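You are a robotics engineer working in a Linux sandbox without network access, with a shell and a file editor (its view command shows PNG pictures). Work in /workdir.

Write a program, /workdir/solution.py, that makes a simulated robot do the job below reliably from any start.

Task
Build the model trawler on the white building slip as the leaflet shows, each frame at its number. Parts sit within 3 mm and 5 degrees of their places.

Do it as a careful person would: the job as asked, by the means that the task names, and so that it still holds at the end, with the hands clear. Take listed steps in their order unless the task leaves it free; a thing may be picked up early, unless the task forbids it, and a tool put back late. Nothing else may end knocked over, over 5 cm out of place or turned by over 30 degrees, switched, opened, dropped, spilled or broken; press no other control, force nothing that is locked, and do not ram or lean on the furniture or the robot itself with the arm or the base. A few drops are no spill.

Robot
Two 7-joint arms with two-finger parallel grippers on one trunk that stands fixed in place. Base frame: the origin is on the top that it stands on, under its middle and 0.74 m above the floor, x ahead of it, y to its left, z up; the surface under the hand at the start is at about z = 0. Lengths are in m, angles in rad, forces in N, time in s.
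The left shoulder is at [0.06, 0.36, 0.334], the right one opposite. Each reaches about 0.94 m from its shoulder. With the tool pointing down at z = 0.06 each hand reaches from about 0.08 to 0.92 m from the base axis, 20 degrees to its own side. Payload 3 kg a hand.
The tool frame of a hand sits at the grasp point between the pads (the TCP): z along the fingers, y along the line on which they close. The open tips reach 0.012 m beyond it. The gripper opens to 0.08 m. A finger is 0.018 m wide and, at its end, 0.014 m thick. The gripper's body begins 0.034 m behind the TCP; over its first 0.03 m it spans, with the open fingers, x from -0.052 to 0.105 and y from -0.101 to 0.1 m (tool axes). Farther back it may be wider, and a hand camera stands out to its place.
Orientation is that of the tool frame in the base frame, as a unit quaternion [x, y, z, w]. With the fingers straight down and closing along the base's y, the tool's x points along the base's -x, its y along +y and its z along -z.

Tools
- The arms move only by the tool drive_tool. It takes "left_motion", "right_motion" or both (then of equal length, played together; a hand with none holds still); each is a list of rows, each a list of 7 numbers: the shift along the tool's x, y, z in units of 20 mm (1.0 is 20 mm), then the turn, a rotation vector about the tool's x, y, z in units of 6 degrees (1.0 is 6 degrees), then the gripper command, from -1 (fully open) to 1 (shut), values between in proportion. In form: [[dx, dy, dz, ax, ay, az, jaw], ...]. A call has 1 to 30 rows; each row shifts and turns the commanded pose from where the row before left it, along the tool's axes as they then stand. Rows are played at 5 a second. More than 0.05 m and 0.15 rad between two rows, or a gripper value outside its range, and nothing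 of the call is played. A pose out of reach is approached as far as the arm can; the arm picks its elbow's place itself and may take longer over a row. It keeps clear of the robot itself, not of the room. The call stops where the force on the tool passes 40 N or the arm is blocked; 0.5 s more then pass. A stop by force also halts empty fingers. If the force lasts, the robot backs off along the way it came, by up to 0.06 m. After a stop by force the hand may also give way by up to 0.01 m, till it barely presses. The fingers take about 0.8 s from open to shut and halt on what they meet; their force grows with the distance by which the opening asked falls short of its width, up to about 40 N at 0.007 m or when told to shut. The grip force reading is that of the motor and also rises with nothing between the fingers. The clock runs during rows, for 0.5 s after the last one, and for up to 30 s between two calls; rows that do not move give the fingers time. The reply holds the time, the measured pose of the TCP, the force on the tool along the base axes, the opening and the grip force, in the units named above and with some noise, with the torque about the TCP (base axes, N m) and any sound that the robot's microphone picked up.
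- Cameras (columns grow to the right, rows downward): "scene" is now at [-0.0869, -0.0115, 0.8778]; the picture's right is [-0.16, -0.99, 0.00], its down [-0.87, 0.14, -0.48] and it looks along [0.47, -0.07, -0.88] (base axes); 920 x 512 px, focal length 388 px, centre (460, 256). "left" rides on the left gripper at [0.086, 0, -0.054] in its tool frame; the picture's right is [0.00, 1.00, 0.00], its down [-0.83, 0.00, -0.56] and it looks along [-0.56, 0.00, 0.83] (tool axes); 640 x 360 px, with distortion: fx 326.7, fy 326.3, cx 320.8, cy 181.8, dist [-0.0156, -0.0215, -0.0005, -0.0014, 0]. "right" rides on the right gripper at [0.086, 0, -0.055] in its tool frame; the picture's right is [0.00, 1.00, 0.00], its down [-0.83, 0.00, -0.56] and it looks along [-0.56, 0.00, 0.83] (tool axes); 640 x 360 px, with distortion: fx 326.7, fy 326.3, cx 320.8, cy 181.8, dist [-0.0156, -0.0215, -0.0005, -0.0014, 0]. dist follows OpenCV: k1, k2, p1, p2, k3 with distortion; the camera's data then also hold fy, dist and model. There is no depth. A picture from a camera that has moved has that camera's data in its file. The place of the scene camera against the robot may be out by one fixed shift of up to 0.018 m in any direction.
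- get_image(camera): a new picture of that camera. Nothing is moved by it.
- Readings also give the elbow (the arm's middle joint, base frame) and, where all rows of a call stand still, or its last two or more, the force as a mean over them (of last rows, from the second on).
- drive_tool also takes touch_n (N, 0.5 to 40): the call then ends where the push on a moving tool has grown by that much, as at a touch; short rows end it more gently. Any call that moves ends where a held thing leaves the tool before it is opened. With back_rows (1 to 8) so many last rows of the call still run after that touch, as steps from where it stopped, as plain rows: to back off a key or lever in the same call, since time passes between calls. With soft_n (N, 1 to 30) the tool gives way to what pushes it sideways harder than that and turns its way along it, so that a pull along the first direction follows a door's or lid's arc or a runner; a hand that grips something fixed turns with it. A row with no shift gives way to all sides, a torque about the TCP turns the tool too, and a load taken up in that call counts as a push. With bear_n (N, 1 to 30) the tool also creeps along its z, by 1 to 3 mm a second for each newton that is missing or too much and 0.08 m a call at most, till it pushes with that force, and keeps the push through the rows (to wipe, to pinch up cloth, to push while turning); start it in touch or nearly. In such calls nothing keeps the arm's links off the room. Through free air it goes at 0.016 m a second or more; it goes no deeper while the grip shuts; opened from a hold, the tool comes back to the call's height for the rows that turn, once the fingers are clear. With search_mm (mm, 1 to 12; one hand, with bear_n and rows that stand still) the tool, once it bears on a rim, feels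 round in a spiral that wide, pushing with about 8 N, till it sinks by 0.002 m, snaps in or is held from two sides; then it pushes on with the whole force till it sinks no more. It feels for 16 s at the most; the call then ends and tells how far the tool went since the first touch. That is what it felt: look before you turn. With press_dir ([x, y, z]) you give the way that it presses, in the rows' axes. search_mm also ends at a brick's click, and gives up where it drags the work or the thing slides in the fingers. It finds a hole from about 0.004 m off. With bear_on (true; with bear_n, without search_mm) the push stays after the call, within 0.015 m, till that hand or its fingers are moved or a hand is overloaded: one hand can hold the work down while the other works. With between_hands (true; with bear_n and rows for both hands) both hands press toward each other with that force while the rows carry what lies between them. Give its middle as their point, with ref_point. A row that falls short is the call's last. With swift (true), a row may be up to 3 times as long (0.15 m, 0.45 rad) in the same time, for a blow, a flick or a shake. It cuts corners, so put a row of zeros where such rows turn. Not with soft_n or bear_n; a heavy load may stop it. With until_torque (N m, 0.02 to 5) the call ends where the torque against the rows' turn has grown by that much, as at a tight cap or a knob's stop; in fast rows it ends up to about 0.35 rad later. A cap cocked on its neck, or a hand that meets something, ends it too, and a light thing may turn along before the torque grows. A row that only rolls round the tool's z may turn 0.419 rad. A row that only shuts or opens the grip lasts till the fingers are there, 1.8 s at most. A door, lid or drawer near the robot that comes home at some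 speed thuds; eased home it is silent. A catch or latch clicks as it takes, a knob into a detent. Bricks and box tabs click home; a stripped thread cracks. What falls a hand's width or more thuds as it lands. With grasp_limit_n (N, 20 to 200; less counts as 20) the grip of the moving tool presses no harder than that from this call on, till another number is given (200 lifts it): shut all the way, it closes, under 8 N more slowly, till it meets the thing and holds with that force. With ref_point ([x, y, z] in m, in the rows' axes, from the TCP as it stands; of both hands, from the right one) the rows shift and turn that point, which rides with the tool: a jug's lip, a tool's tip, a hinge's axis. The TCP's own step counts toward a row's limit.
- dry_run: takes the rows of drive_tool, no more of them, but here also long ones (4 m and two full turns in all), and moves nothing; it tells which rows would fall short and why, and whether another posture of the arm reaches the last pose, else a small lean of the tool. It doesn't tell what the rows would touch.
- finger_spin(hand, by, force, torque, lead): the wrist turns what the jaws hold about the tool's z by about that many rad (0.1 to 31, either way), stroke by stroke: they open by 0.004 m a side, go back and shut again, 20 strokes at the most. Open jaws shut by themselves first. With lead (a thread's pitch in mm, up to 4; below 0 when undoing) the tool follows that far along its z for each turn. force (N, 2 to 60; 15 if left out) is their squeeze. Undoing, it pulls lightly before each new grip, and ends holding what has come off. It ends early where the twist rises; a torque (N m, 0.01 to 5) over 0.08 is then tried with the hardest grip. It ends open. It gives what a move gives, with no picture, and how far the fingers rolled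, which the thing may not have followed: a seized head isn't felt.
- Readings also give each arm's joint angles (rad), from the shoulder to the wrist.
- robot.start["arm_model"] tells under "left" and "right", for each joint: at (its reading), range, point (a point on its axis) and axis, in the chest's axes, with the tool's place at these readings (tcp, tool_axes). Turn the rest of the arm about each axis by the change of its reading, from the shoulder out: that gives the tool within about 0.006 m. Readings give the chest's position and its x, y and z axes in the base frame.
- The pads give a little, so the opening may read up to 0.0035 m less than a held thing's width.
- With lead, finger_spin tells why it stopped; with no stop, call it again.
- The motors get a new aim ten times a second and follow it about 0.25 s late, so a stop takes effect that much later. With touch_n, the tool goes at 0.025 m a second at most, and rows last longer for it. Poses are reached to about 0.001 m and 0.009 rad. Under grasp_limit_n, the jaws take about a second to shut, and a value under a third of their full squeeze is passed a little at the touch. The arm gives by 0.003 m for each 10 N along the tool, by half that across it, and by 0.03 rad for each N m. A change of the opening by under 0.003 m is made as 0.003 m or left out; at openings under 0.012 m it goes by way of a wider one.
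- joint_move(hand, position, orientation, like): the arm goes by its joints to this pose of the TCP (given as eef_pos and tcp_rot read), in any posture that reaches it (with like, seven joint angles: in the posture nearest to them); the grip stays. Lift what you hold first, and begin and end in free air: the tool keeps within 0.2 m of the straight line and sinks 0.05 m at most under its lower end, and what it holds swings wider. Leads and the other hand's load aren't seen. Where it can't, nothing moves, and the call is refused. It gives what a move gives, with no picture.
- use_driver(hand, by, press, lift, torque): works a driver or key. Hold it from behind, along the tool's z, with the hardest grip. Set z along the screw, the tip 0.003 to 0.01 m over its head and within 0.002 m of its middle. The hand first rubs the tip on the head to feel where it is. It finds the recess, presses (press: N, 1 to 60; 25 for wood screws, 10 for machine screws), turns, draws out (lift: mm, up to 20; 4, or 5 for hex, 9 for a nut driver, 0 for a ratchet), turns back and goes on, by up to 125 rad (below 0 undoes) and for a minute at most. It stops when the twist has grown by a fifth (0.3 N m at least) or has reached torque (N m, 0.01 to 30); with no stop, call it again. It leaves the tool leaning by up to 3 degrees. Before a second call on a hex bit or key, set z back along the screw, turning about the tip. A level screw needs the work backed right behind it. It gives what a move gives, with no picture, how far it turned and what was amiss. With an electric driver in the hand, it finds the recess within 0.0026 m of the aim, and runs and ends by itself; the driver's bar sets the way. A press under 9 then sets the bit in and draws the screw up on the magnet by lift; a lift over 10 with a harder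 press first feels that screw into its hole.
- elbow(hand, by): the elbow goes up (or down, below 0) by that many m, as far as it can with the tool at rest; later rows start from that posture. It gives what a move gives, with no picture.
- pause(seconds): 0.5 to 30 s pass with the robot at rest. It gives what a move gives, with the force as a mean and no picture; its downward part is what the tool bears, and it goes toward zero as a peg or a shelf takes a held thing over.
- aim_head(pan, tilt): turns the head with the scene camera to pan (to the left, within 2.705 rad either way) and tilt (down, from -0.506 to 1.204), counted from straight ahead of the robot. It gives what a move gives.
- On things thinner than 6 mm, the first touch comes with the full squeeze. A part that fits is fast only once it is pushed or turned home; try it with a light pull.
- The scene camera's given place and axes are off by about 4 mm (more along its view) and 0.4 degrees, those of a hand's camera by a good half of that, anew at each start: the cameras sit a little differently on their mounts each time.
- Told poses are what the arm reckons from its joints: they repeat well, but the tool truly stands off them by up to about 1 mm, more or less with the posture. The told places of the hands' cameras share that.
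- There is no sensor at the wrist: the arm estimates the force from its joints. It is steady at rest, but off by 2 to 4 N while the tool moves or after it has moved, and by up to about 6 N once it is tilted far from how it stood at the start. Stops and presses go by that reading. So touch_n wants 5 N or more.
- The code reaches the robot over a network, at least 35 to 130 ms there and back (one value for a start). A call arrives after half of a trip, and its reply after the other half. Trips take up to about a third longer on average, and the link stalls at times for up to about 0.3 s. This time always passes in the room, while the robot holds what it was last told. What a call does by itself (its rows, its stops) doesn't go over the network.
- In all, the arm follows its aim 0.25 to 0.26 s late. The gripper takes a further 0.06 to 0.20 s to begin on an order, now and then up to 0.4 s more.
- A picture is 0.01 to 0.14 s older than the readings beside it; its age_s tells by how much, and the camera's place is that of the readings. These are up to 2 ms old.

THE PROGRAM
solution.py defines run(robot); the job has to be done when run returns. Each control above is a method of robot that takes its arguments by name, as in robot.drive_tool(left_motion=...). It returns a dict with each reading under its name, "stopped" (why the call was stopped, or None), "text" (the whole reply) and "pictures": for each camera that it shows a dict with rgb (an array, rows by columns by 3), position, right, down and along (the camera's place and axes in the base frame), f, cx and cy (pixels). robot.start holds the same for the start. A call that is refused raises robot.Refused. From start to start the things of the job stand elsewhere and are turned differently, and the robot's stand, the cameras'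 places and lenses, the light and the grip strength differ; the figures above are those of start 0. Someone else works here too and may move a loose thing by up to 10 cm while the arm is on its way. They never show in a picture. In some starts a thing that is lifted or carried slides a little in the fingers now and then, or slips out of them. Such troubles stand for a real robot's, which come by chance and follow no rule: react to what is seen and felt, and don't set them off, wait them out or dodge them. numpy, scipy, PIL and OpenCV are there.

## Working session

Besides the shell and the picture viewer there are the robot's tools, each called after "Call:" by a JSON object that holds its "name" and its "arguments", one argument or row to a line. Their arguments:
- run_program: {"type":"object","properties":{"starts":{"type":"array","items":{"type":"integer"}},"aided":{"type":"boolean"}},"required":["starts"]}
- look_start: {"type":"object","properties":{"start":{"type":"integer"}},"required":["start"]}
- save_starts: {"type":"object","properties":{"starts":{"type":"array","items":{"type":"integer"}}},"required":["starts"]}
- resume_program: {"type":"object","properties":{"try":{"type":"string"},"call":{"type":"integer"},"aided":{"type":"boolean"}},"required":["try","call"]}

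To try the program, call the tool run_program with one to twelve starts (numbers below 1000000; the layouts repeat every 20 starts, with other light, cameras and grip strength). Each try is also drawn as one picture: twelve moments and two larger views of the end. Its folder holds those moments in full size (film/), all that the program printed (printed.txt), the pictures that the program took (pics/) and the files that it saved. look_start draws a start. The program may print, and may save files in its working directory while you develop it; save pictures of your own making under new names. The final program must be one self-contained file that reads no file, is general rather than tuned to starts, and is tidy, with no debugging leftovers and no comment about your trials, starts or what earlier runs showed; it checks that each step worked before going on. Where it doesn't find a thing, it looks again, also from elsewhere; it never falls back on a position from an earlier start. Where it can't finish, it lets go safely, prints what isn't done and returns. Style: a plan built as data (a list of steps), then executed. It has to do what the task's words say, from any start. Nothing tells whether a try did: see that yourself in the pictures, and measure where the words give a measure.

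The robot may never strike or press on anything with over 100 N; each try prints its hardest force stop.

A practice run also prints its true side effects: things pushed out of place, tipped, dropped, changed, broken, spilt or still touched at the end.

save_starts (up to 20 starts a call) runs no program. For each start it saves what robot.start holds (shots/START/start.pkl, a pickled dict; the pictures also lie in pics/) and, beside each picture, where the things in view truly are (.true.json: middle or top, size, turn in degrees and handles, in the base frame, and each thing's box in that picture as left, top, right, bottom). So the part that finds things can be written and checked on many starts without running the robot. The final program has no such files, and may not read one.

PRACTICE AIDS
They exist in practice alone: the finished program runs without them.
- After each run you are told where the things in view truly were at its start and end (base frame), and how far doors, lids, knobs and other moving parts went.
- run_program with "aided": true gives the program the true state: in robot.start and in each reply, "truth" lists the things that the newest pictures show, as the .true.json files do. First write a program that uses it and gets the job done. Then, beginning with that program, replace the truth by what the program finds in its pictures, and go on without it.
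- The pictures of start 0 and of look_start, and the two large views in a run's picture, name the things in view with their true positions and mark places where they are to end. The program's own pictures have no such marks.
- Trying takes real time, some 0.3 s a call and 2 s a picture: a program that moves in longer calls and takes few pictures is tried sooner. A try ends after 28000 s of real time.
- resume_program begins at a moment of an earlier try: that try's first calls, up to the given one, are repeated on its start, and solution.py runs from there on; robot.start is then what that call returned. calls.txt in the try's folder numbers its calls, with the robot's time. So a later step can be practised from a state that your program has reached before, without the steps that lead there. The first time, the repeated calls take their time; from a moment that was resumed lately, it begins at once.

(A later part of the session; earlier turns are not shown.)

```bash
cd /workdir; cat dev/src/40_arm.py dev/src/50_hand.py dev/src/60_parts.py
```

```text
# -------------------------------------------------------------- kinematics

def turns(axes, angles):
    return Rotation.from_rotvec(axes * angles[:, None]).as_matrix()


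class Arm:
    """The joint model of one arm. Joint angles are in rad; its methods work on many postures at once."""

    EASY = np.array([0, 0.3, 0, 2.1, 0, 0.75, 0])

    def __init__(self, model, chest):
        self.zero = np.array(model["at"])
        self.low, self.high = np.array(model["range"]).T + [[0.05], [-0.05]]
        self.low[3] = 0.75  # keeps the elbow from stretching out
        self.axes = unit(np.array(model["axis"]) @ chest[:3, :3].T)
        self.points = apply(chest, np.array(model["point"]) * 1000)
        tool_axes = Rotation.from_matrix(np.array(model["tool_axes"]).T).as_matrix()
        self.tool = chest @ pose(np.array(model["tcp"]) * 1000, tool_axes)
        self.shoulder = self.points[1]

    def forward(self, q):
        """Tool poses, joint axes and joint places."""
        R, t = np.tile(np.eye(3), (len(q), 1, 1)), np.zeros((len(q), 3))
        axes, points = [], []
        for i in range(7):
            axes.append(R @ self.axes[i])
            points.append(R @ self.points[i] + t)
            turn = turns(axes[i], q[:, i] - self.zero[i])
            R, t = turn @ R, np.einsum("nij,nj->ni", turn, t - points[i]) + points[i]
        return poses(t, R) @ self.tool, np.stack(axes, 1), np.stack(points, 1)

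    def _seed(self, goals):
        q = np.tile(self.EASY, (len(goals), 1))
        wrist = goals[:, :3, 3] - 210 * goals[:, :3, 2] - self.shoulder
        q[:, 0] = np.arctan2(wrist[:, 1], wrist[:, 0]) * self.axes[0, 2]
        tool, axes, _ = self.forward(q)
        turn = Rotation.from_matrix(goals[:, :3, :3] @ tool[:, :3, :3].transpose(0, 2, 1)).as_quat()
        twist = 2 * np.arctan2((turn[:, :3] * axes[:, 6]).sum(1), turn[:, 3])
        middle = (self.low[6] + self.high[6]) / 2
        q[:, 6] = (twist - middle + math.pi) % (2 * math.pi) - math.pi + middle
        return q

    def solve(self, goals, seeds=None):
        """Postures for tool poses and their strain, which is infinite where a pose is not reached."""
        goals = np.reshape(goals, (-1, 4, 4))
        q = self._seed(goals) if seeds is None else np.reshape(seeds, (-1, 7)).copy()
        ease = np.array([0, 0, 20, 0, 4, 0, 0])
        for _ in range(25):
            tool, axes, points = self.forward(q)
            turn = Rotation.from_matrix(goals[:, :3, :3] @ tool[:, :3, :3].transpose(0, 2, 1)).as_rotvec()
            error = np.c_[goals[:, :3, 3] - tool[:, :3, 3], 300 * turn]
            J = np.concatenate([np.cross(axes, tool[:, None, :3, 3] - points), 300 * axes], 2)
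            excess = q - np.clip(q, self.low, self.high)
            stiffness = 30 + ease + 1e6 * (excess != 0)
            step = np.linalg.solve(J @ J.transpose(0, 2, 1) + stiffness[:, None] * np.eye(7),
                                   J @ error[..., None] - (ease * q + 1e6 * excess)[..., None])[..., 0]
            q += step / np.maximum(1, np.abs(step).max(1, keepdims=True) / 0.35)
        tight = np.maximum(0, 1 - np.minimum(q - self.low, self.high - q) / 0.2)
        strain = q[:, 2] ** 2 + 0.2 * q[:, 4] ** 2 + (tight ** 2).sum(1)
        reached = (np.linalg.norm(error, axis=1) < 1.5) & (np.abs(excess).max(1) < 0.01)
        return q, np.where(reached, strain, np.inf)


# ------------------------------------------------------------------ motion

def shell(xs, ys, zs, pitch):
    """Points on a box (tool axes): all over its end at zs[0], and rings at the other levels."""
    x, y = np.meshgrid(*(np.linspace(a, b, 1 + math.ceil((b - a) / pitch)) for a, b in (xs, ys)))
    rim = np.isin(x, xs) | np.isin(y, ys)
    return np.vstack([np.c_[x[m], y[m], np.full(m.sum(), z)] for z, m in zip(zs, [rim | True] + [rim] * len(zs))])


FINGER_POINTS = np.vstack([shell((-9, 9), (0, 14), (12.5, 6, 0), 4), shell((-10, 10), (1, 19), (-8,), 5),
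                           shell((-11, 11), (1, 27), (-20,), 5)])
BODY_POINTS = np.vstack([shell((-22, 22), (-102, 102), (-34,), 11), shell((-31, 31), (-102, 102), (-50, -75, -100), 13),
                         shell((-52, -30), (-17, 17), (-44, -83), 11), shell((72, 108), (-14, 14), (-48, -82), 10),
                         shell((30, 72), (-14, 14), (-55,), 10), shell((-45, 45), (-45, 45), (-120, -160, -200), 23)])
LENS_PLACE, LENS_AXIS = np.array([86, 0, -54]), unit(np.array([-0.56, 0, 0.83]))
WIDE_OPEN = 80.0
HEADROOM = 18.0     # kept under the hand and its load before they travel


def finger_points(opening):
    one = FINGER_POINTS + opening / 2 * EY
    return np.vstack([one, one * (1, -1, 1)])


class Relief(Lens):
    """The heights of the known things, one pixel a mm, and the bounds of the free room."""

    FAR = 1e6

    def __init__(self, things, bounds, floor=0.0):
        super().__init__(pose((400, 0, self.FAR), np.diag([1.0, -1, -1])), (self.FAR,) * 2, (500, 850), (1000, 1700))
        nearness = self.render(things)[0]
        self.grown = {0: np.maximum(self.FAR - 1 / np.maximum(nearness, 1e-9), floor)}
        self.bounds = bounds

    def heights(self, points, margin=0):
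        if margin not in self.grown:
            self.grown[margin] = cv2.dilate(self.grown[0], np.ones((2 * margin + 1,) * 2, np.uint8))
        return self.grown[margin][self.index((points[..., :2] - self.told[:2, 3]) * (1, -1) + self.centre)]

    def room(self, points, margin=0):
        """How far each set of points could sink before it meets something that is within the margin sideways."""
        return (points[..., 2] - self.heights(points, margin)).min(-1)

    def room_aside(self, points):
        low, high = self.bounds
        return np.minimum(points[..., :2] - low, high - points[..., :2]).min((-1, -2))

    def room_for_arm(self, tools, joints):
        """The least distance of gripper, wrist and elbow from the bounds, the things and the robot's own feet.

        What hangs above the work is never seen, so the arm may only rise high close to the robot.
        """
        body, elbow, wrist = apply_each(tools, BODY_POINTS[::3]), joints[:, 3:4], joints[:, 5:]
        overhead = np.maximum(665 - wrist[..., 2], 395 - wrist[..., 0]).min(1)
        feet = np.linalg.norm(np.abs(body[..., :2]) - np.abs(joints[:, :1, :2]), axis=2).min(1) - 110
        return np.min([self.room_aside(body), self.room_aside(elbow) - 100, self.room_aside(wrist) - 60,
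                       self.room(wrist, 50) - 70, overhead, feet], axis=0)


class Lost(Trouble):
    """The held part left the fingers."""


class Rig:
    """The robot with its latest readings."""

    def __init__(self, robot):
        self.robot, self.readings = robot, robot.start
        self.hands = [Hand(self, "left", 1), Hand(self, "right", -1)]

    def call(self, control, **arguments):
        try:
            self.readings = getattr(self.robot, control)(**arguments)
        except self.robot.Refused as refusal:
            raise Trouble(f"{control} was refused: {refusal}") from refusal
        return self.readings["stopped"]


class Hand:
    def __init__(self, rig, name, side):
        self.rig, self.name, self.side = rig, name, side
        start = rig.readings
        chest = pose(np.array(start["chest position"]) * 1000, np.array(start["chest axes"]).T)
        self.arm, self.camera = Arm(start["arm_model"][name], chest), Camera()
        self.home = pose(self.arm.shoulder + (270, -10 * side, 305), tool_down(-90 * side))
        self.aim, self.asked = self.pose, WIDE_OPEN
        self.load = self.held = self.width = None   # the held part, its pose in tool axes, its thickness

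    @property
    def other(self):
        return next(hand for hand in self.rig.hands if hand is not self)

    def reading(self, key):
        return np.array(self.rig.readings[f"{self.name}_{key}"], float)

    @property
    def pose(self):
        return pose(self.reading("eef_pos") * 1000, Rotation.from_quat(self.reading("tcp_rot")).as_matrix())

    @property
    def opening(self):
        return float(self.reading("width")) * 1000

    @property
    def at_home(self):
        return gap(self.pose, self.home)[0] < 20

    @property
    def points(self):
        """Gripper and load in tool axes."""
        load = [apply(self.held, self.load.shape.outline)] if self.load else []
        return np.vstack([BODY_POINTS, finger_points(self.opening)[::2]] + load)

    def _arrived(self, goal, stopped, may_stop):
        distance, angle = gap(self.pose, goal)
        short = bool(stopped) or distance > 4 or angle > 3
        self.aim = self.pose if short else goal
        if self.load:
            self.load.pose = self.pose @ self.held
            if self.opening < 0.5 * self.width or "left the tool" in str(stopped):
                self.load.sure = False
                part, self.load = self.load, None
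                raise Lost(f"the {part.name} slipped out of the fingers")
        if short and not may_stop:
            raise Trouble(f"the {self.name} hand did not arrive: {stopped or 'it fell short'}")
        return not short

    def _drive(self, rows, **feel):
        rows = [[*map(float, row), 1 - self.asked / 40] for row in rows]
        return self.rig.call("drive_tool", **{f"{self.name}_motion": rows}, **feel)

    def glide(self, *legs, touch=None):
        """Moves in straight legs, each a goal and a pace in mm a row; tells whether it arrived."""
        rows, here = [], self.aim
        for goal, pace in legs:
            shift, turn = goal[:3, 3] - here[:3, 3], rotvec(here[:3, :3].T @ goal[:3, :3])
            count = math.ceil(max(np.linalg.norm(shift) / pace, np.linalg.norm(turn) / min(pace / 2, 6), 1))
            count = min(count, 30 // len(legs))
            rows += [np.r_[shift @ here[:3, :3] @ from_rotvec(turn * i / count) / 20, turn / 6] / count
                     for i in range(count)]
            here = goal
        return self._arrived(here, self._drive(rows, **({"touch_n": touch} if touch else {})), touch)

    def feel_around(self, width, direction):
        """Presses lightly along the direction and spirals till the load sinks."""
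        stopped = self._drive(np.zeros((2, 6)), bear_n=6, search_mm=width,
                              press_dir=(direction @ self.aim[:3, :3]).tolist())
        self._arrived(self.pose, stopped, True)

    def grip(self, *openings):
        for self.asked in openings:
            if self._drive(np.zeros((1, 6))):
                self.aim = self.pose

    def clearance(self, postures, relief):
        tools, _, joints = self.arm.forward(postures)
        return np.minimum(relief.room(apply_each(tools, self.points), 8), relief.room_for_arm(tools, joints))

    def _routes(self, start, end):
        """Lists of postures that lead from start to end, the most direct first."""
        yield [end]
        ends = self.arm.forward(np.array([start, end]))[0][:, :3, 3]
        detours = sorted(itertools.product((0, 40, 90, 150, 220), (0, -50, -110)), key=lambda d: d[0] - d[1])
        for (rise, back), shares in itertools.product(detours, ([0.5], [0.25, 0.75], [0, 0.5, 1])):
            shares = np.array(shares)[:, None]
            seeds = start + shares * (end - start)
            stops = self.arm.forward(seeds)[0]
            places = ends[0] + shares * (ends[1] - ends[0]) + (back, 0, rise)
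            outward = (places - self.arm.shoulder) * (1, 1, 0)
            stops[:, :3, 3] = places + unit(outward) * np.maximum(315 - np.linalg.norm(outward, axis=1), 0)[:, None]
            postures, strain = self.arm.solve(stops, seeds)
            if np.isfinite(strain).all():
                yield [*postures, end]

    def rise_clear(self, relief):
        lack = HEADROOM - relief.room(apply(self.pose, self.points), 12)
        if lack > 5:
            self.glide((shifted(self.aim, lack * EZ), 10))

    def travel(self, goal, relief):
        """Goes to the goal by the joints, on a way that is clear of the relief."""
        self.rise_clear(relief)
        start, ((end,), (strain,)) = self.reading("joint angles"), self.arm.solve(goal)
        if not np.isfinite(strain):
            raise Trouble(f"the {self.name} hand cannot reach {goal[:3, 3].round()}")
        needed = min(8, self.clearance(np.array([start, end]), relief).min() - 2)
        for route in self._routes(start, end):
            legs = [np.linspace(a, b, 3 + int(np.abs(b - a).max() / 0.03)) for a, b in zip([start] + route, route)]
            if self.clearance(np.vstack(legs), relief).min() >= needed:
                break
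        else:
            raise Trouble(f"the {self.name} hand has no clear way")
        for posture, stop in zip(route, [*self.arm.forward(np.array(route))[0][:-1], goal]):
            stopped = self.rig.call("joint_move", hand=self.name, position=(stop[:3, 3] / 1000).tolist(),
                                    orientation=Rotation.from_matrix(stop[:3, :3]).as_quat().tolist(),
                                    like=posture.tolist())
            self._arrived(stop, stopped, False)

    def snap(self):
        picture = self.rig.robot.get_image(camera=self.name)["pictures"][self.name]
        return View(picture, self.camera, self.pose, self.opening)


# ------------------------------------------------------------------- parts

@dataclass
class Grasp:
    tool: np.ndarray    # pose of the tool in the part's axes
    width: float
    cost: float


def pinches(sites, closing, width, tilts, approach=-EZ):
    """Grasps at the sites (place, cost), both ways round and leaning about the closing axis.

    Those cost less that lean little and have the camera over the part.
    """
    grasps = []
    for (place, cost), way, tilt in itertools.product(sites, (1, -1), tilts):
        y, z = way * closing, rot(closing, tilt) @ approach
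        x = np.cross(y, z)
        blind = x[:2] @ place[:2] > 9
        grasps.append(Grasp(pose(place, np.c_[x, y, z]), width, cost + abs(tilt) / 25 + 0.5 * blind))
    return grasps


def either_way(*angles):
    return sorted({sign * angle for angle in angles for sign in (1, -1)})


@dataclass(eq=False)
class Part(Thing):
    name: str = ""
    seat: np.ndarray = None     # its pose in the boat's axes
    entry: float = 0.0          # how far it slides down into its seat
    grasps: list = None         # those with which it can be seated
    rests: list = None          # the ways it can lie; the first is upright
    twins: tuple = (0,)         # turns about its own z that leave it the same
    stand: Shape = None         # what holds it upright in the kit
    perch: float = 0.0          # how high that stand holds it over the board
    fall: float = 0.0           # it is let go this far above its seat, where the fingers have room to open
    sturdy: bool = False        # it stays put in the fingers while they feel for the seat
    sure: bool = False          # its pose is known and nothing has happened to it since
    placed: bool = False


def make_parts():
    """The parts in the order of the leaflet."""
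    upright = [np.eye(3)] * 2
    on_side, on_face = ([rot(axis, 90), rot(axis, -90)] for axis in (EX, EY))
    parts = [Part(keel_shape(), name="keel", seat=pose((0, 0, SHEER)), entry=10, rests=upright + on_side,
                  grasps=pinches([((8, 0, -12), 0), ((-25, 0, -12), 1), ((45, 0, -12), 1)], EY, 4, either_way(0, 10)),
                  stand=KEEL_STAND, sturdy=True)]
    for k, (half, height, _) in enumerate(FRAMES):
        sites = [((0, y, z), abs(y) / 20 + abs(z + 5) / 10)
                 for y in either_way(14, 17, 20, 30) for z in (-2, -5) if abs(y) < half - 1]
        parts.append(Part(frame_shape(k), name=f"frame {k + 1}", seat=pose((STATIONS[k], 0, SHEER)), entry=height,
                          grasps=pinches(sites, EX, 4, either_way(0, 12, 24, 36)), rests=upright + on_face,
                          twins=(0, 180), stand=FRAME_STAND, perch=50 - height, sturdy=True))
    for name, y in (("port stringer", 21), ("starboard stringer", -21)):
        sites = [((x, 0, 12), 0) for x in (-40, 40)]
        parts.append(Part(stringer_shape(), name=name, seat=pose((-10, y, SHEER - 5)), entry=10,
                          grasps=pinches(sites, EY, 5, either_way(0, 12)), rests=upright + on_side,
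                          twins=(0, 180), stand=STRINGER_STAND, perch=5, fall=6.5))
    leans = either_way(0, 8, 16, 26)
    steep = either_way(0, 10, 20, 32, 45, 58)
    parts.append(Part(aft_deck_shape(), name="aft deck", seat=pose((PLUG, 0, SHEER)), entry=7, rests=upright,
                      grasps=pinches([((-4, 0, 19), 0)], EY, 40, leans) + pinches([((0, 0, 32), 0.8)], EX, 24, leans)))
    parts.append(Part(fore_deck_shape(), name="fore deck", seat=pose((HATCH, 0, SHEER)), entry=7, rests=upright,
                      grasps=pinches([((6, 0, 19), 0), ((6, 0, 22), 0.3)], EY, 36, leans)
                      + pinches([((0, 0, 20), 0.3)], EX, 38, leans)))
    sites = [((0, 0, 14), 0), ((0, 0, 19), 0.6)] + [((x, y, 14), 0.8) for x, y in ((8, 0), (-8, 0), (0, 8), (0, -8))]
    parts.append(Part(wheelhouse_shape(), name="wheelhouse", seat=pose((PLUG, 0, SHEER + 35)), entry=7,
                      grasps=pinches([s for s in sites if not s[0][1]], EY, 40, steep)
                      + pinches([s for s in sites if not s[0][0]], EX, 42, steep),
                      rests=2 * upright + [rot(a, t) for a in (EX, EY) for t in (86, -86)] + [rot(EY, 171)]))
    parts.append(Part(mast_shape(), name="mast", seat=pose((SOCKET, 0, SHEER + 66)), entry=13, rests=upright + on_side,
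                      grasps=[g for a in range(0, 180, 30)
                              for g in pinches([((0, 0, 0), 0), ((0, 0, 8), 0.5)], rot(EZ, a) @ EY, 9, steep)],
                      twins=tuple(range(0, 360, 30)), stand=MAST_STAND))
    return parts
```

```bash
cd /workdir; cat dev/src/70_site.py dev/src/80_work.py dev/src/90_plan.py
```

```text
# ---------------------------------------------------- knowing where things are

TABLE, BOARD_TOP, SLIP_TOP = 0.0, 10.0, 26.0
TALLEST = 105.0     # no loose part stands higher


class Site:
    """The hands, and all that has been seen of the work."""

    def __init__(self, robot):
        self.hands = Rig(robot).hands
        self.board, self.leaflet, self.slip = Thing(board_shape()), Thing(leaflet_shape()), Thing(slip_shape())
        self.parts, self.stands = make_parts(), []
        self.hull = None    # the boat's axes; they lean with the keel in its slot
        self.surveyed = False

    def things(self, *without):
        known = [self.board, self.leaflet, self.slip] + self.stands + self.parts
        return [thing for thing in known if thing.pose is not None and thing not in without]

    @property
    def built(self):
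        return [part for part in self.parts if part.placed]

    def move_hull(self, hull):
        self.hull = hull
        for part in self.built:
            part.pose = hull @ part.seat

    def relief(self, *without, extra=(), floor=None):
        """What the hands have to keep clear of. The free room is taken to end a hand's length beyond the board."""
        bounds = np.array([[-400.0, -500], [720, 500]])
        if self.board.pose is not None:
            corners = apply(self.board.pose, self.board.shape.outline)
            bounds[1] = corners[:, 0].max() + 190, max(corners[:, 1].max() + 220, 500)
            bounds[0, 1] = min(corners[:, 1].min() - 220, -500)
        loads = [hand.load for hand in self.hands]
        if floor is None:
            astray = not self.surveyed or any(p.pose is not None and not p.sure for p in self.parts)
            floor = TALLEST if astray else TABLE
        return Relief(self.things(*without, *loads) + list(extra), bounds, floor)

    def park(self, hand):
        if not hand.at_home:
            hand.travel(hand.home, self.relief())

    def travel(self, hand, goal):
        """Moves one hand, with the other out of its way."""
        self.park(hand.other)
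        hand.travel(goal, self.relief())

    def look(self, target, distance, yaws=None, pitch=5, hands=None, ignoring=()):
        """A view of the target from a free place, as near to one of the yaws and to the pitch as can be."""
        relief = self.relief()
        sight = self.relief(*ignoring, floor=TABLE)
        angles = np.array(list(itertools.product(range(-180, 180, 15), {pitch, 0, 12, 24, 36}, (1, 1.25, 1.6))))
        R = np.array([tool_down(yaw, tilt) for yaw, tilt, _ in angles])
        eyes = target - distance * angles[:, 2:] * (R @ LENS_AXIS)
        goals = poses(eyes - R @ LENS_PLACE, R)
        rays = target + np.linspace(0.12, 1, 40)[:, None] * (eyes - target)[:, None]
        wish = np.abs(angles[:, 1] - pitch) / 20 + 4 * (angles[:, 2] - 1) + 2.5 * (sight.room(rays, 8) < 0)
        if yaws is not None:
            wish += np.abs(wrap(angles[:, :1] - yaws)).min(1) / 15
        options = []
        for hand in hands or self.hands:
            postures, strain = hand.arm.solve(goals)
            cost = wish + strain + np.abs(postures - hand.reading("joint angles")).max(1) / 4 + 1.5 * hand.at_home
            cost[hand.clearance(postures, relief) < HEADROOM] = np.inf
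            options.append((cost.min(), hand, goals[cost.argmin()]))
        cost, hand, goal = min(options, key=lambda option: option[0])
        if not np.isfinite(cost):
            raise Trouble(f"no camera gets a view of {np.round(target)}")
        self.travel(hand, goal)
        if not hand.load and hand.asked < WIDE_OPEN:
            hand.grip(WIDE_OPEN)
        return hand.snap()

    def look_around(self, target, distance, count=2, ignoring=()):
        """Views of the target from several sides."""
        views, yaws = [], None
        for _ in range(count):
            views.append(self.look(target, distance, yaws, ignoring=ignoring))
            used = [math.degrees(math.atan2(-v.hand_pose[0, 1], v.hand_pose[1, 1])) for v in views]
            yaws = [yaw for yaw in range(0, 360, 15) if np.abs(wrap(yaw - np.array(used))).min() > 70] or None
        return views

    def find_slip(self):
        """Finds the slip, the board under it and the leaflet beside it; returns the views."""
        level, views = [np.eye(3)], []
        for y in (0, 200, -200, 400, -400):
            views.append(self.look(np.array([400, y, TABLE]), 380, [0], 14))
            found = identify(self.slip.shape, views, self.things(self.slip), level, [BOARD_TOP])
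            if found and found[0].sound:
                self.slip.pose = found[0].pose
                return views
        raise Trouble("the building slip is nowhere to be seen")

    def find_board_and_leaflet(self, views):
        def off_board(places):
            return (np.abs(apply(inv(self.board.pose), places)[:, :2]) > (360, 160)).any(1)

        for thing, rest, allowed in ((self.board, np.eye(3), None), (self.leaflet, rot(EY, 28), off_board)):
            found = identify(thing.shape, views, self.things(thing), [rest], [TABLE], allowed)
            if not found:
                return
            thing.pose = found[0].pose

    def calibrate(self, hand):
        """Shows the slip to the hand's camera from four sides; returns the views and the slip's pose."""
        target = self.slip.pose[:3, 3] - 15 * EX
        views = [self.look(target, distance, [-hand.side * yaw], pitch, [hand])
                 for yaw, pitch, distance in ((0, 10, 210), (90, 34, 250), (90, 0, 215), (180, 20, 220))]
        slip, support = calibrate(hand.camera, views, self.slip, [])
        if support < 0.6:
            raise Trouble(f"the {hand.name} camera's views of the slip do not agree")
        return views, slip

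    def candidates(self, part, views, near=None, within=150):
        floors = [TABLE, BOARD_TOP, BOARD_TOP, BOARD_TOP + part.perch]
        if part.pose is not None:
            floors += [SLIP_TOP, SLIP_TOP + apply(part.seat, part.shape.outline)[:, 2].min()]

        def allowed(places):
            return np.linalg.norm(places[:, :2] - near[:2], axis=1) < within

        found = identify(part.shape, views, self.things(part), part.rests, floors, None if near is None else allowed)
        return found

    def survey(self):
        """Calibrates both cameras and notes where everything stands."""
        views = self.find_slip()
        self.find_board_and_leaflet(views)
        slips = []
        for hand in sorted(self.hands, key=lambda h: h.at_home):
            close_ups, slip = self.calibrate(hand)
            slips.append(slip)
            end = max(apply(self.board.pose, [(300, 0, 10), (-300, 0, 10)]), key=lambda p: p[1] * hand.side)
            views += [close_ups[1]] + [self.look(end, 330, [-hand.side * yaw], 12, [hand]) for yaw in (100, 0)]
        self.slip.pose = shifted(turned(slips[0], from_rotvec(rotvec((slips[1] @ inv(slips[0]))[:3, :3]) / 2),
                                        slips[0][:3, 3]), (slips[1] - slips[0])[:3, 3] / 2)
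        self.move_hull(self.slip.pose)
        self.find_board_and_leaflet(views)
        for part in sorted(self.parts, key=lambda p: -p.shape.radius):
            found = self.candidates(part, views)
            if found and found[0].sound:
                part.pose, part.sure = found[0].pose, True
                if part.stand and part.pose[2, 2] > 0.95:
                    self.stands.append(Thing(part.stand, part.pose))
        self.surveyed = True

    def examine(self, part, place):
        """Looks for the part closely around a place; tells whether it is there."""
        distance = max(180, 1.6 * part.shape.radius)
        for _ in range(2):
            views = self.look_around(place, distance, ignoring=[part])
            found = self.candidates(part, views, place, 130 + part.shape.radius)
            if not found or found[0].merit < 0.2:
                return False
            middle = apply(found[0].pose, part.shape.middle)
            if found[0].sound and np.linalg.norm(middle - place) < 0.35 * distance:
                part.pose, part.sure = found[0].pose, True
                return True
            place = middle
        return False

    def locate(self, part):
        """Finds the part where it was last seen, or else anywhere around the board."""
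        last = self.slip.pose[:3, 3] if part.pose is None else apply(part.pose, part.shape.middle)
        if part.pose is not None:
            last[2] = min(last[2], self.relief(part, floor=TABLE).heights(last, 8) + 20)
            if self.examine(part, last):
                return
        spots = apply(self.board.pose, [(x, y, 0) for x in (-340, 0, 340) for y in (60, -110)])
        for spot in sorted(spots, key=lambda p: np.linalg.norm(p - last)):
            found = self.candidates(part, self.look_around(spot, 330))
            for guess in [f for f in found[:2] if f.merit > 0.25]:
                if self.examine(part, apply(guess.pose, part.shape.middle)):
                    return
        raise Trouble(f"the {part.name} is nowhere to be seen")

    def measure_hull(self, views):
        """Updates where the hull stands and how it leans; tells whether the views showed it."""
        things = self.built or [self.slip]
        spread = (0.7, 0.7, 0.3, 3.0 if self.built else 0.05, 0.1, 0.15)
        lean = rotvec((inv(self.slip.pose) @ self.hull)[:3, :3])[0]
        self.move_hull(self.slip.pose @ pose(R=rot(EX, lean)))
        result = fit(things, views, self.things(*things), self.hull, spread, (20, 6, 3))
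        if result.sound:
            self.move_hull(result.pose)
        return result.sound


# ------------------------------------------------------- picking and placing

@dataclass
class Move:
    """One way of taking a part to a pose."""

    cost: float
    hand: Hand
    grasp: Grasp
    twin: np.ndarray    # which of its look-alike turns it ends in
    opening: float      # of the fingers on the way to the part
    release: float      # and after letting go


def finger_room(relief, tools, widths, spares):
    """For each tool pose the widest of the openings for which the gripper has room, and a cost for tightness."""
    body = apply_each(tools, BODY_POINTS)
    tight = np.where(relief.room(body, 6) > 3, 0.6 * (relief.room(body, 12) < 8), np.inf)
    costs, openings = np.full(len(tools), np.inf), np.zeros(len(tools))
    for i in np.flatnonzero(np.isfinite(tight)):
        for rank, (spare, margin) in enumerate(spares):
            openings[i] = min(widths[i] + spare, WIDE_OPEN)
            if relief.room(apply(tools[i], finger_points(openings[i])), margin) > 0.5:
                costs[i] = tight[i] + 0.3 * rank
                break
    return costs, openings


def rise_over(relief, tools, points):
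    """How far the points (tool axes) have to rise from each tool pose to be free to travel."""
    return np.maximum(HEADROOM + 2 - relief.room(apply_each(tools, points), 12), 20)


def reach_cost(hand, relief, tools, rises, wanted):
    """The arm's strain at each wanted tool pose and on its way up from there."""
    costs = np.full(len(tools), np.inf)
    if wanted.any():
        high, strain = hand.arm.solve(shifted(tools[wanted], rises[wanted, None] * EZ))
        low, more = hand.arm.solve(tools[wanted], high)
        for postures in (high, low):
            reached, _, joints = hand.arm.forward(postures)
            strain[relief.room_for_arm(reached, joints) < 5] = np.inf
        costs[wanted] = strain + more
    return costs


def plan_move(site, part, goal):
    """The cheapest way for one hand to take the part from where it lies to the goal, or None."""
    grasps, outline = part.grasps, part.shape.outline
    tools, widths = np.array([g.tool for g in grasps]), [g.width for g in grasps]
    bare, before = site.relief(part), site.relief()
    after = site.relief(part, extra=[Thing(part.shape, goal)])
    picks = part.pose @ tools
    pick_cost, openings = finger_room(before, picks, widths, [(26, 3), (18, 2), (12, 1), (8, 0)])
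    pick_cost += [g.cost for g in grasps]
    rises = np.maximum(rise_over(before, picks, finger_points(30)), rise_over(bare, part.pose[None], outline))
    pick_costs = {hand: pick_cost + reach_cost(hand, before, picks, rises, np.isfinite(pick_cost)) + 0.4 * hand.at_home
                  for hand in site.hands}
    moves = []
    for twin in (pose(R=rot(EZ, angle)) for angle in part.twins):
        puts = shifted(goal @ twin @ tools, part.fall * EZ)
        put_cost, releases = finger_room(after, puts, widths, [(16, 2), (12, 1), (9, 0)])
        rises = np.maximum(rise_over(after, puts, finger_points(30)), rise_over(bare, goal[None], outline))
        for hand, cost in pick_costs.items():
            cost = cost + put_cost
            cost += reach_cost(hand, after, puts, rises, np.isfinite(cost))
            i = cost.argmin()
            moves.append(Move(cost[i], hand, grasps[i], twin, openings[i], releases[i]))
    best = min(moves, key=lambda move: move.cost)
    return best if np.isfinite(best.cost) else None


def take(site, part, move):
    """Closes the fingers on the part, after making sure that it is still there."""
    hand, grasp = move.hand, move.grasp
    tool = part.pose @ grasp.tool
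    points = np.vstack([BODY_POINTS, finger_points(move.opening), finger_points(hand.opening)])
    site.travel(hand, shifted(tool, max(rise_over(site.relief(), tool[None], points)[0], 40) * EZ))
    hand.grip(move.opening)
    seen = fit_one(part.shape, part.pose, [hand.snap()], site.things(part), (2, 2, 0.3, 0.3, 0.3, 2))
    part.sure = False
    if not seen.sound or apart(part.shape, seen.pose, part.pose) > 5:
        raise Trouble(f"the {part.name} is not where it was")
    part.pose = seen.pose
    tool = part.pose @ grasp.tool
    if not hand.glide((shifted(tool, 25 * EZ), 5), (tool, 4), touch=7):
        raise Trouble(f"the fingers met something on their way to the {part.name}")
    hand.grip(0)
    if not -4.5 < hand.opening - grasp.width < 2 or hand.opening < 2:
        hand.grip(move.opening)
        raise Trouble(f"the fingers did not close on the {part.name} as planned")
    miss = inv(hand.pose) @ tool
    squared = nudge(np.r_[miss[:3, 3], rotvec(miss[:3, :3])] * (1, 0, 1, 0, 1, 0))
    hand.load, hand.held, hand.width = part, squared @ inv(grasp.tool), grasp.width
    part.sure = True


def lift(site, hand):
    rise = rise_over(site.relief(), hand.aim[None], hand.points)[0]
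    hand.glide((shifted(hand.aim, rise * EZ), 8))


def check_hold(site, hand, view):
    """Tells whether the load sits in the fingers as it should."""
    part = hand.load
    seen = fit([part], [view], site.things(part), hand.pose, (2, 0.3, 2, 0.3, 3, 0.3), (16, 5, 3))
    return seen.sound and apart(part.shape, seen.pose @ hand.held, part.pose) < 1.5


def insert(site, part, move):
    """Lowers the held part into its seat; tells whether it went home."""
    hand, axes = move.hand, site.hull[:3, :3]
    home = site.hull @ part.seat @ move.twin @ inv(hand.held)

    def above(height, x=0.0, y=0.0):
        return shifted(home, axes @ (x, y, height))

    def left_to_go():
        return (hand.pose - home)[:3, 3] @ axes[:, 2]

    hand.glide((above(part.entry + 2), 8))
    for k, (x, y) in enumerate([(0, 0), (0, 0.7), (0, -0.7), (0.7, 0), (-0.7, 0), (0, 1.4), (0, -1.4)]):
        if k:
            height = min(left_to_go(), part.entry) + 2.5
            hand.glide((shifted(hand.aim, 2.5 * axes[:, 2]), 3), (above(height, x, y), 3))
        hand.glide((above(-1.5, x, y), 3), touch=6)
        if left_to_go() > 1.5 and part.sturdy and k < 2:
            hand.feel_around(1.5 + k, -axes[:, 2])
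        if left_to_go() <= 1.5:
            return True
    return False


def let_go(site, part, move):
    """Stands the hull upright by the held part, opens the fingers and draws them away."""
    hand = move.hand
    righting = turn_onto(site.hull[:3, 2], site.slip.pose[:3, 2])
    site.move_hull(turned(site.hull, righting, site.hull[:3, 3]))
    tool = site.hull @ part.seat @ move.twin @ inv(hand.held)
    hand.glide((shifted(tool, 0.3 * EZ), 1.5), (shifted(tool, (0.3 + part.fall) * EZ), 3))
    hand.load, part.pose = None, site.hull @ part.seat
    hand.grip(move.release)
    hand.glide((shifted(hand.aim, max(rise_over(site.relief(), tool[None], hand.points)[0], 35) * EZ), 10))


def is_seated(site, part, views):
    site.measure_hull(views)
    seat = site.hull @ part.seat
    seen = fit_one(part.shape, seat, views, site.things(part), (1.5, 1.5, 1.5, 2, 2, 2))
    return seen.sound and apart(part.shape, seen.pose, seat) < 2.5


def seat(site, part, move):
    """Carries the held part to the hull and seats it."""
    hand = move.hand
    for _ in range(3):
        tool = site.hull @ part.seat @ move.twin @ inv(hand.held)
        site.travel(hand, shifted(tool, rise_over(site.relief(), tool[None], hand.points)[0] * EZ))
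        view = hand.snap()
        check_hold(site, hand, view)
        site.measure_hull([view])
        if insert(site, part, move):
            return
        hand.glide((shifted(hand.aim, (part.entry + 3) * site.hull[:3, 2]), 5))
    raise Trouble(f"the {part.name} does not go into its seat")


def install(site, part):
    if not part.sure:
        site.locate(part)
    move = plan_move(site, part, site.hull @ part.seat)
    if not move:
        part.sure = False
        raise Trouble(f"the {part.name} cannot be gripped as it lies")
    take(site, part, move)
    lift(site, move.hand)
    seat(site, part, move)
    let_go(site, part, move)
    part.placed = True
    if not is_seated(site, part, [move.hand.snap()]):
        views = site.look_around(apply(part.pose, part.shape.middle), 180, ignoring=site.built)
        if not is_seated(site, part, views):
            part.placed = part.sure = False
            raise Trouble(f"the {part.name} does not sit in its place")


# ---------------------------------------------------------------- the plan

@dataclass
class Step:
    title: str
    action: object
    arguments: tuple = ()
    tries: int = 3


def clear_hands(site):
    for hand in sorted(site.hands, key=lambda h: h.at_home):
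        site.park(hand)


def make_plan(site):
    return ([Step("survey the table", Site.survey)]
            + [Step(f"seat the {part.name}", install, (part,), 4) for part in site.parts]
            + [Step("take the hands away", clear_hands)])


def carry_out(site, step):
    for _ in range(step.tries):
        try:
            step.action(site, *step.arguments)
            return True
        except Trouble as trouble:
            print(f"{step.title}: {trouble}")
            if any(hand.load for hand in site.hands):
                return False
    return False


def run(robot):
    site = Site(robot)
    plan = make_plan(site)
    for done, step in enumerate(plan):
        if not carry_out(site, step):
            print("Not done:", "; ".join(step.title for step in plan[done:]))
            return
    print("The trawler is built.")
```

```bash
cd /workdir; cat dev/debug.py dev/fake.py dev/dv.py
```

```text
# ================= development hooks (not part of the final program)
import pickle as _pk, time as _tm, sys as _sys, traceback as _tb
np.set_printoptions(precision=2,suppress=True,linewidth=200)
_D={'n':0,'calls':0,'log':None,'site':None,'truth':[],'quiet':0,'t':0}
def _log(*a):
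    if _D['log'] is None: _D['log']=open('log.txt','w')
    print(f"#{_D['calls']} t{_D['t']:.0f}",*a,file=_D['log'],flush=True)
def _say(T): return f"{T[:3,3].round(1)} yaw {math.degrees(math.atan2(T[1,0],T[0,0])):.1f} tilt {math.degrees(math.acos(min(1,abs(T[2,2])))):.1f}"
def _fs(f): return f"s{f.support:.2f} m{f.match:.2f} n{f.points}"
def _wrap(owner,name,after=None,before=None):
    f=owner[name] if isinstance(owner,dict) else getattr(owner,name)
    def g(*a,**k):
        if before: before(*a,**k)
        r=f(*a,**k)
        if after: after(r,*a,**k)
        return r
    if isinstance(owner,dict): owner[name]=g
    else: setattr(owner,name,g)
_G=globals()
def _name(shape):
    s=_D['site']
    return next((getattr(t,'name',n) for t,n in [(s.board,'board'),(s.slip,'slip'),(s.leaflet,'leaflet')]+[(p,'') for p in s.parts] if t.shape is shape),'?')
def _state(s):
    return dict(poses=[t.pose for t in (s.board,s.leaflet,s.slip)],hull=s.hull,surveyed=s.surveyed,parts=[{k:v for k,v in vars(p).items() if k in('pose','sure','placed')} for p in s.parts],
        stands=[(next(i for i,p in enumerate(s.parts) if p.stand is t.shape),t.pose) for t in s.stands],
        hands=[dict(offset=h.camera.offset,casts=h.camera.casts[:6],aim=h.aim,asked=h.asked,load=s.parts.index(h.load) if h.load else None,held=h.held,width=h.width) for h in s.hands])
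def _restore(s,d):
    for t,T in zip((s.board,s.leaflet,s.slip),d['poses']): t.pose=T
    s.hull,s.surveyed=d['hull'],d['surveyed']; s.stands=[Thing(s.parts[i].stand,T) for i,T in d['stands']]
    for p,v in zip(s.parts,d['parts']): vars(p).update(v)
    for h,v in zip(s.hands,d['hands']):
        h.camera.offset,h.camera.casts,h.aim,h.asked,h.held,h.width=v['offset'],list(v['casts']),v['aim'],v['asked'],v['held'],v['width']; h.load=None if v['load'] is None else s.parts[v['load']]
def _snap(self):
    a=self.rig.robot.get_image(camera=self.name); _D['calls']+=1; _D['truth']=a.get('truth',[])
    why=[f.name for f in _tb.extract_stack()[:-1] if f.name not in('g','look','look_around','<listcomp>')][-1]
    p=dict(a['pictures'][self.name]); p['png']=cv2.imencode('.png',np.asarray(p.pop('rgb'),np.uint8))[1]
    _pk.dump(dict(pictures={self.name:p},truth=_D['truth'],state={k:v for k,v in self.rig.readings.items() if k not in('pictures','truth')},site=_state(_D['site']),call=_D['calls']),open(f"{_D['n']:03d}_{self.name}_{why}.pkl",'wb'))
    _log('SNAP',_D['n'],self.name,why); _D['n']+=1
    return View(a['pictures'][self.name],self.camera,self.pose,self.opening)
def _called(r,rig,control,**k): _D['calls']+=1; _D['t']=rig.readings['time_s']; _D['last']=control[0]+('T' if 'touch_n' in k else 'S' if 'search_mm' in k else '')
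def _arr(h,goal,stopped,may): _log(' ',_D['last'],h.name[0],goal[:3,3].round(1),'err',(h.pose-goal)[:3,3].round(1),rotvec((h.pose@inv(goal))[:3,:3]).round(1),'F',h.reading('contact_force'),f'w{h.opening:.1f}',(stopped or '')[20:70])
def _fit(r,things,views,scene,frame,*a,**k):
    if not _D['quiet']: _log('  FIT',_name(things[0].shape) if len(things)==1 else 'hull',_fs(r),'d',r.change,'+-',r.doubt,_say(r.pose))
def _q(*a,**k): _D['quiet']=1; _D['t0']=_tm.process_time()
def _ident(r,shape,*a,**k): _D['quiet']=0; _log('IDENT',_name(shape),f"{_tm.process_time()-_D['t0']:.1f}s",' | '.join(_fs(f)+' '+_say(f.pose) for f in r[:3]))
def _step(site,step):
    _log('=== STEP',step.title); _pk.dump(_state(site),open(f"state_{_D['calls']:03d}.pk",'wb'))
def _tr(self,*a): Exception.__init__(self,*a); _log('!!TROUBLE',*a)
def _hook():
    Hand.snap=_snap; Trouble.__init__=_tr
    _wrap(Rig,'call',_called); _wrap(Hand,'_arrived',before=_arr); _wrap(_G,'fit',_fit); _wrap(_G,'identify',_ident,_q); _wrap(_G,'carry_out',before=_step)
    _wrap(Hand,'grip',lambda r,h,*a:_log('  grip',a,f'{h.opening:.1f}',h.reading('grip_force'),'F',h.reading('contact_force')))
    _wrap(Site,'__init__',lambda r,s,*a:_D.update(site=s))
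    _wrap(_G,'calibrate',lambda r,c,*a:_log('CAL',c.offset[:3,3],_say(r[0]),r[1]))
    _wrap(_G,'plan_move',lambda m,s,p,g,*a,**k:_log('PLAN',p.name,_say(p.pose),m and f"{m.hand.name} cost {m.cost:.2f} at {m.grasp.tool[:3,3]} x {m.grasp.tool[:3,0]} z {m.grasp.tool[:3,2]} twin {m.twin[0,0]:.1f} open {m.opening} {m.release}"))
    for n in ('insert','is_seated','check_hold'): _wrap(_G,n,lambda r,*a,n=n,**k:_log(n.upper(),r))
"""kinematic stand-in for the robot: pictures are drawn from the models; checks code paths and planning only"""
from dv import *
exec(open('/workdir/dev/debug.py').read().replace("_G=globals()","import dv; _G=vars(dv)"))
class Fake:
    class Refused(Exception): pass
    def __init__(s,n,tweak=None):
        st=s.start=pickle.load(open(f'/workdir/shots/{n}/start.pkl','rb')); s.st={k:v for k,v in st.items() if k!='pictures'}
        tr={t['name']:t for c in('scene','right','left') for t in json.load(open(f'/workdir/shots/{n}/pics/000_{c}.true.json'))['things'] if t['centre'][2]<0.3}
        yc=tr['building slip']['centre'][1]*1000; P=nominal(pose((357.35,yc,26),BOAT)); w=tr['trawler wheelhouse']
        R=rot(EZ,w['yaw'])@rot(EY,-w['tilt']); P['wh']=Thing(wheelhouse_shape(),pose(np.array(w['centre'])*1000-2*R[:,2],R))
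        s.P=P; s.fixed=list(stands(P).values())+[Thing(board_shape(),shifted(P['slip'].pose,(0,-10,-16))),Thing(leaflet_shape(),pose((tr['leaflet']['centre'][0]*1000-96,tr['leaflet']['centre'][1]*1000,0),rot(EY,28)))]
        if tweak: tweak(P)
        s.arm={h:Arm(st['arm_model'][h],pose((0,0,334.1))) for h in('left','right')}; s.held={}
        s.T={h:pose(np.array(st[h+'_eef_pos'])*1000,Rotation.from_quat(st[h+'_tcp_rot']).as_matrix()) for h in s.arm}
        c=[np.mean(p[:2],0).tolist()+[(p[3]+2*p[4])/3] for p in PAINTS.values()]+[[0,0,-0.45]]; c=np.array(c); l=np.c_[c[:,0],0*c[:,0],c[:,1]]
        s.col=220*np.exp(l-l.mean(1,keepdims=True)+c[:,2:])
    def _set(s,h,T,q):
        s.T[h]=T; s.st=dict(s.st); s.st.update({h+'_eef_pos':T[:3,3]/1000,h+'_tcp_rot':Rotation.from_matrix(T[:3,:3]).as_quat(),h+'_joint angles':q,'stopped':None})
        if h in s.held: s.held[h][0].pose=T@s.held[h][1]
        return s.st
    def joint_move(s,hand,position,orientation,like):
        s.st['time_s']+=0.8+np.abs(np.array(like)-s.st[hand+'_joint angles']).max()/0.75
        return s._set(hand,pose(np.array(position)*1000,Rotation.from_quat(orientation).as_matrix()),like)
    def pause(s,seconds): return s.st
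    def drive_tool(s,**k):
        h='left' if 'left_motion' in k else 'right'; T=s.T[h]; rows=k[h+'_motion']; assert len(rows)<=30; s.st['time_s']+=0.5+0.2*len(rows)
        for r in rows: assert np.linalg.norm(r[:3])<2.5 and np.linalg.norm(r[3:6])<1.43 and abs(r[6])<=1; T=T@nudge(np.array(r[:6])*[20,20,20,6,6,6])
        w=(1-r[6])*40
        if w==0 and h not in s.held:
            for t in s.P.values():
                p=apply(inv(T)@t.pose,np.vstack([(lambda g:g[lies_on(g,c,n)])(grid_over(c,n,900)) for c,n,_ in t.shape.faces if np.linalg.norm(area_vector(c))>1])) if np.linalg.norm(t.pose[:3,3]-T[:3,3])<t.shape.radius+30 else np.zeros((0,3))
                p=p[(abs(p[:,0])<9)&(abs(p[:,2]-3)<9)&(abs(p[:,1])<s.st[h+'_width']*500)]
                if len(p): s.held[h]=(t,inv(T)@t.pose,np.ptp(p[:,1]))
        if w>0 and h in s.held:
            t=s.held.pop(h)[0]
            if t in (s.P['s0'],s.P['s1']) and 80<t.pose[2,3]<95: t.pose[2,3]=81
        s.st[h+'_width']=(s.held[h][2] if h in s.held else w)/1000
        q,c=s.arm[h].solve(T,np.array(s.st[h+'_joint angles']))
        if not np.isfinite(c[0]): print('ROWS OUT OF REACH',h,T[:3,3])
        return s._set(h,T,q[0])
    def get_image(s,camera):
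        C=s.T[camera]@pose(LENS_PLACE,np.c_[EY,np.cross(LENS_AXIS,EY),LENS_AXIS]); L=Lens(C,(980.,980.),(961,541),(1920,1080))
        L.fingers=[Thing(FINGER,s.T[h]@pose(R=rot(EZ,t))@pose((0,s.st[h+'_width']*500,0))) for t in(0,180) for h in s.T]
        th=list(s.P.values())+s.fixed; n,p,f=L.render(th); N=np.vstack([EZ]+[t.shape.table[2]@t.pose[:3,:3].T for t in L.fingers+th])
        p[f==0]=PAINT_NO['white']; rgb=np.float32(s.col)[p]*np.float32(0.8+N@[0.1,0.06,0.25])[f][...,None]
        rgb=cv2.GaussianBlur(cv2.resize(rgb,(640,360),interpolation=cv2.INTER_AREA),(0,0),0.7)+RNG.normal(size=(360,640,1))
        return {'pictures':{camera:dict(rgb=rgb.clip(0,255).astype(np.uint8),position=C[:3,3]/1000,right=C[:3,0],down=C[:3,1],along=C[:3,2],f=980/3,cx=320,cy=180)}}
if __name__=='__main__':
    n=int(sys.argv[1]); d=f'/tmp/fake{n}'; os.system(f'rm -rf {d}; mkdir {d}'); os.chdir(d); _hook(); F=Fake(n); t=time.time(); dv.run(F); print(time.time()-t,F.st['time_s'])
"""dev helpers: load the sources, recorded pictures, overlays"""
import glob,pickle,time,os,sys
for f in sorted(glob.glob('/workdir/dev/src/*.py')): exec(compile(open(f).read(),f,'exec'))
from PIL import Image,ImageDraw
from scipy.spatial import cKDTree
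np.set_printoptions(precision=2,suppress=True,linewidth=170)
RUNS='/workdir/runs/'
class Run:
    def __init__(s,name,cams=None):
        s.name=name; s.files=sorted(glob.glob(RUNS+name+'/[0-9]*.pkl')); s.cams=cams or {'left':Camera(),'right':Camera()}; s.cache={}
    def find(s,pat): return [i for i,f in enumerate(s.files) if pat in os.path.basename(f)]
    def view(s,i):
        if isinstance(i,str): i=s.find(i)[0]
        if i not in s.cache:
            a=pickle.load(open(s.files[i],'rb')); h=list(a['pictures'])[0]; st=a['state']
            v=View(a['pictures'][h],s.cams[h],pose(np.array(st[h+'_eef_pos'])*1000,Rotation.from_quat(st[h+'_tcp_rot']).as_matrix()),st[h+'_width']*1000)
            v.name=os.path.basename(s.files[i])[:-4]; v.hand=h; v.truth=a.get('truth',[]); v.state=st; s.cache[i]=v
        return s.cache[i]
def overlay(v,things,scene=(),scale=3,crop=True,pad=25,gamma=0.7,size=None):
    L=v.render(list(scene)+list(things)); pts=np.concatenate([v.pixels(v.edge_points(t,L)[0]) for t in things])
    lo,hi=np.array([0,0]),v.size
    if crop is True and len(pts): lo=np.maximum(pts.min(0)-pad,0).astype(int); hi=np.minimum(pts.max(0)+pad,v.size).astype(int)
    elif crop is not True and crop: lo,hi=np.array(crop[:2]),np.array(crop[2:])
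    if size: scale=min(size[0]/(hi-lo)[0],size[1]/(hi-lo)[1])
    im=((v.rgb[lo[1]:hi[1],lo[0]:hi[0]]/255)**gamma*255).astype(np.uint8)
    I=Image.fromarray(im).resize(tuple(((hi-lo)*scale).astype(int)),Image.BICUBIC); d=ImageDraw.Draw(I)
    for x,y in (pts-lo+0.5)*scale: d.ellipse([x-0.9,y-0.9,x+0.9,y+0.9],fill=(255,0,255))
    I=I.rotate(180); ImageDraw.Draw(I).text((2,2),getattr(v,'name',''),fill=(255,255,0)); return I
def stack(ims,out='/workdir/dev/a.png',cols=2):
    rows=[ims[i:i+cols] for i in range(0,len(ims),cols)]
    W=Image.new('RGB',(max(sum(i.width for i in r) for r in rows),sum(max(i.height for i in r) for r in rows))); y=0
    for r in rows:
        x=0
        for i in r: W.paste(i,(x,y)); x+=i.width
        y+=max(i.height for i in r)
    W.save(out)
BOAT=rot(EZ,-90)
YCS={'start0':0,'start1':0,'start2':100,'start3':100,'start5':100,'start7':100,'start9':100,'start13':-100,'start15':-50}
def calib(r,say=False):
    yc=r.yc=YCS[r.name.split('_')[1]]; r.slip={}; f='/workdir/dev/cal_'+r.name+'.pk'
    for h in r.cams:
        vs=[r.view(i) for i in (r.find(h+'_over')+r.find(h+'_cal'))[:8]]
        if os.path.exists(f) and not say: r.cams[h].offset,r.slip[h]=pickle.load(open(f,'rb'))[h]; continue
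        t=time.time(); r.slip[h],s=calibrate(r.cams[h],vs,Thing(slip_shape(),pose((357,yc,26),BOAT)),[])
        o=r.cams[h].offset; print(r.name,h,o[:3,3],np.radians(rotvec(o[:3,:3]))*1000,'slip',r.slip[h][:3,3],rotvec(r.slip[h][:3,:3]@BOAT.T),round(s,2),r.cams[h].cast,round(time.time()-t,1))
    pickle.dump({h:(r.cams[h].offset,r.slip[h]) for h in r.cams},open(f,'wb'))
    r.cache.clear(); return r

def nominal(S):
    """parts at their start places, from the slip pose S"""
    def at(x,y,z,yaw=-90): return S@inv(pose((357.35,0,26),BOAT))@pose((357.35+x,y,z),rot(EZ,yaw))
    P={'slip':Thing(slip_shape(),S),'keel':Thing(keel_shape(),at(-88,0,70))}
    for k,(x,y) in {1:(0,260),2:(-60,-280),3:(120,260),4:(60,-280),5:(-60,260),6:(0,-280),7:(60,260)}.items(): P['f%d'%k]=Thing(frame_shape(k-1),at(x,y,60,0))
    P['s0']=Thing(stringer_shape(),at(-140,-145,20)); P['s1']=Thing(stringer_shape(),at(-140,125,20))
    P['aft']=Thing(aft_deck_shape(),at(118,73.8,10)); P['fore']=Thing(fore_deck_shape(),at(118,-79.7,10)); P['mast']=Thing(mast_shape(),at(130,-325,72))
    return P
def others(P,*n): return [t for k,t in P.items() if k not in n]
def edge_cost(v,things,under):
    L=v.render(things,under)
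    p,a,pa,pb=(np.concatenate(x) for x in zip(*(v.edge_points(t,L) for t in things)))
    if len(p)<3: return np.zeros(0)
    sl,sc=v.profiles(v.pixels(p),a,pa,pb,4)
    pk=np.pad((sl[:,1:-1]>=sl[:,:-2])&(sl[:,1:-1]>sl[:,2:]),((0,0),(1,1))); pl=np.arange(sl.shape[1])/2-4
    k=np.clip((sc*pk/(1+(pl/1.5)**2)).argmax(1),1,len(pl)-2); r=np.arange(len(k))
    f=pl[k]+np.clip((sl[r,k+1]-sl[r,k-1])/(4*(2*sl[r,k]-sl[r,k-1]-sl[r,k+1])+1e-9),-.3,.3)
    return np.minimum(1,3*sc[r,k])*pk[r,k]/(1+(f/1.0)**2)
def tune(make,x,cases,steps=(1,0.5,0.25),spread=(1.5,1.5,0.3,0.2,0.2,1.5),free=None):
    """cases: [pose, views, scene]"""
    x=dict(x); U=[[v.render(c[2]) for v in c[1]] for c in cases]
    def val(x):
        s=make(**x); return np.concatenate([edge_cost(v,[Thing(s,c[0])],u) for c,us in zip(cases,U) for v,u in zip(c[1],us)]).mean()
    for st in steps:
        if spread:
            for c in cases: c[0]=fit([Thing(make(**x),c[0])],c[1],c[2],c[0],spread,(5,3)).pose
        b=val(x)
        for k in free or x:
            for d in (st,-st):
                ok=False
                while True:
                    y=dict(x); y[k]+=d; c=val(y)
                    if c>b+2e-4: x,b,ok=y,c,True
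                    else: break
                if ok: break
        print(round(b,3),x)
    return x
ALL=['004_start0','006_start3','007_start1','009_start2','009_start5','009_start7','009_start9','009_start13','009_start15']
def stands(P):
    return {'st_'+k:Thing({'k':KEEL_STAND,'f':FRAME_STAND,'s':STRINGER_STAND,'m':MAST_STAND}[k[0]],t.pose) for k,t in P.items() if k not in('slip','aft','fore','wh')}
import json
def true_wh(n):
    t=[t for c in('scene','right','left') for t in json.load(open(f'/workdir/shots/{n%20}/pics/000_{c}.true.json'))['things'] if 'wheelhouse' in t['name']]
    return t[0] if t else None
def say(T): return f"{T[:3,3].round(1)} yaw {math.degrees(math.atan2(T[1,0],T[0,0])):.1f} tilt {math.degrees(math.acos(min(1,T[2,2]))):.1f}"
def err(shape,A,B): return cKDTree(apply(A,shape.table[0])).query(apply(B,shape.table[0]))[0].max()
```

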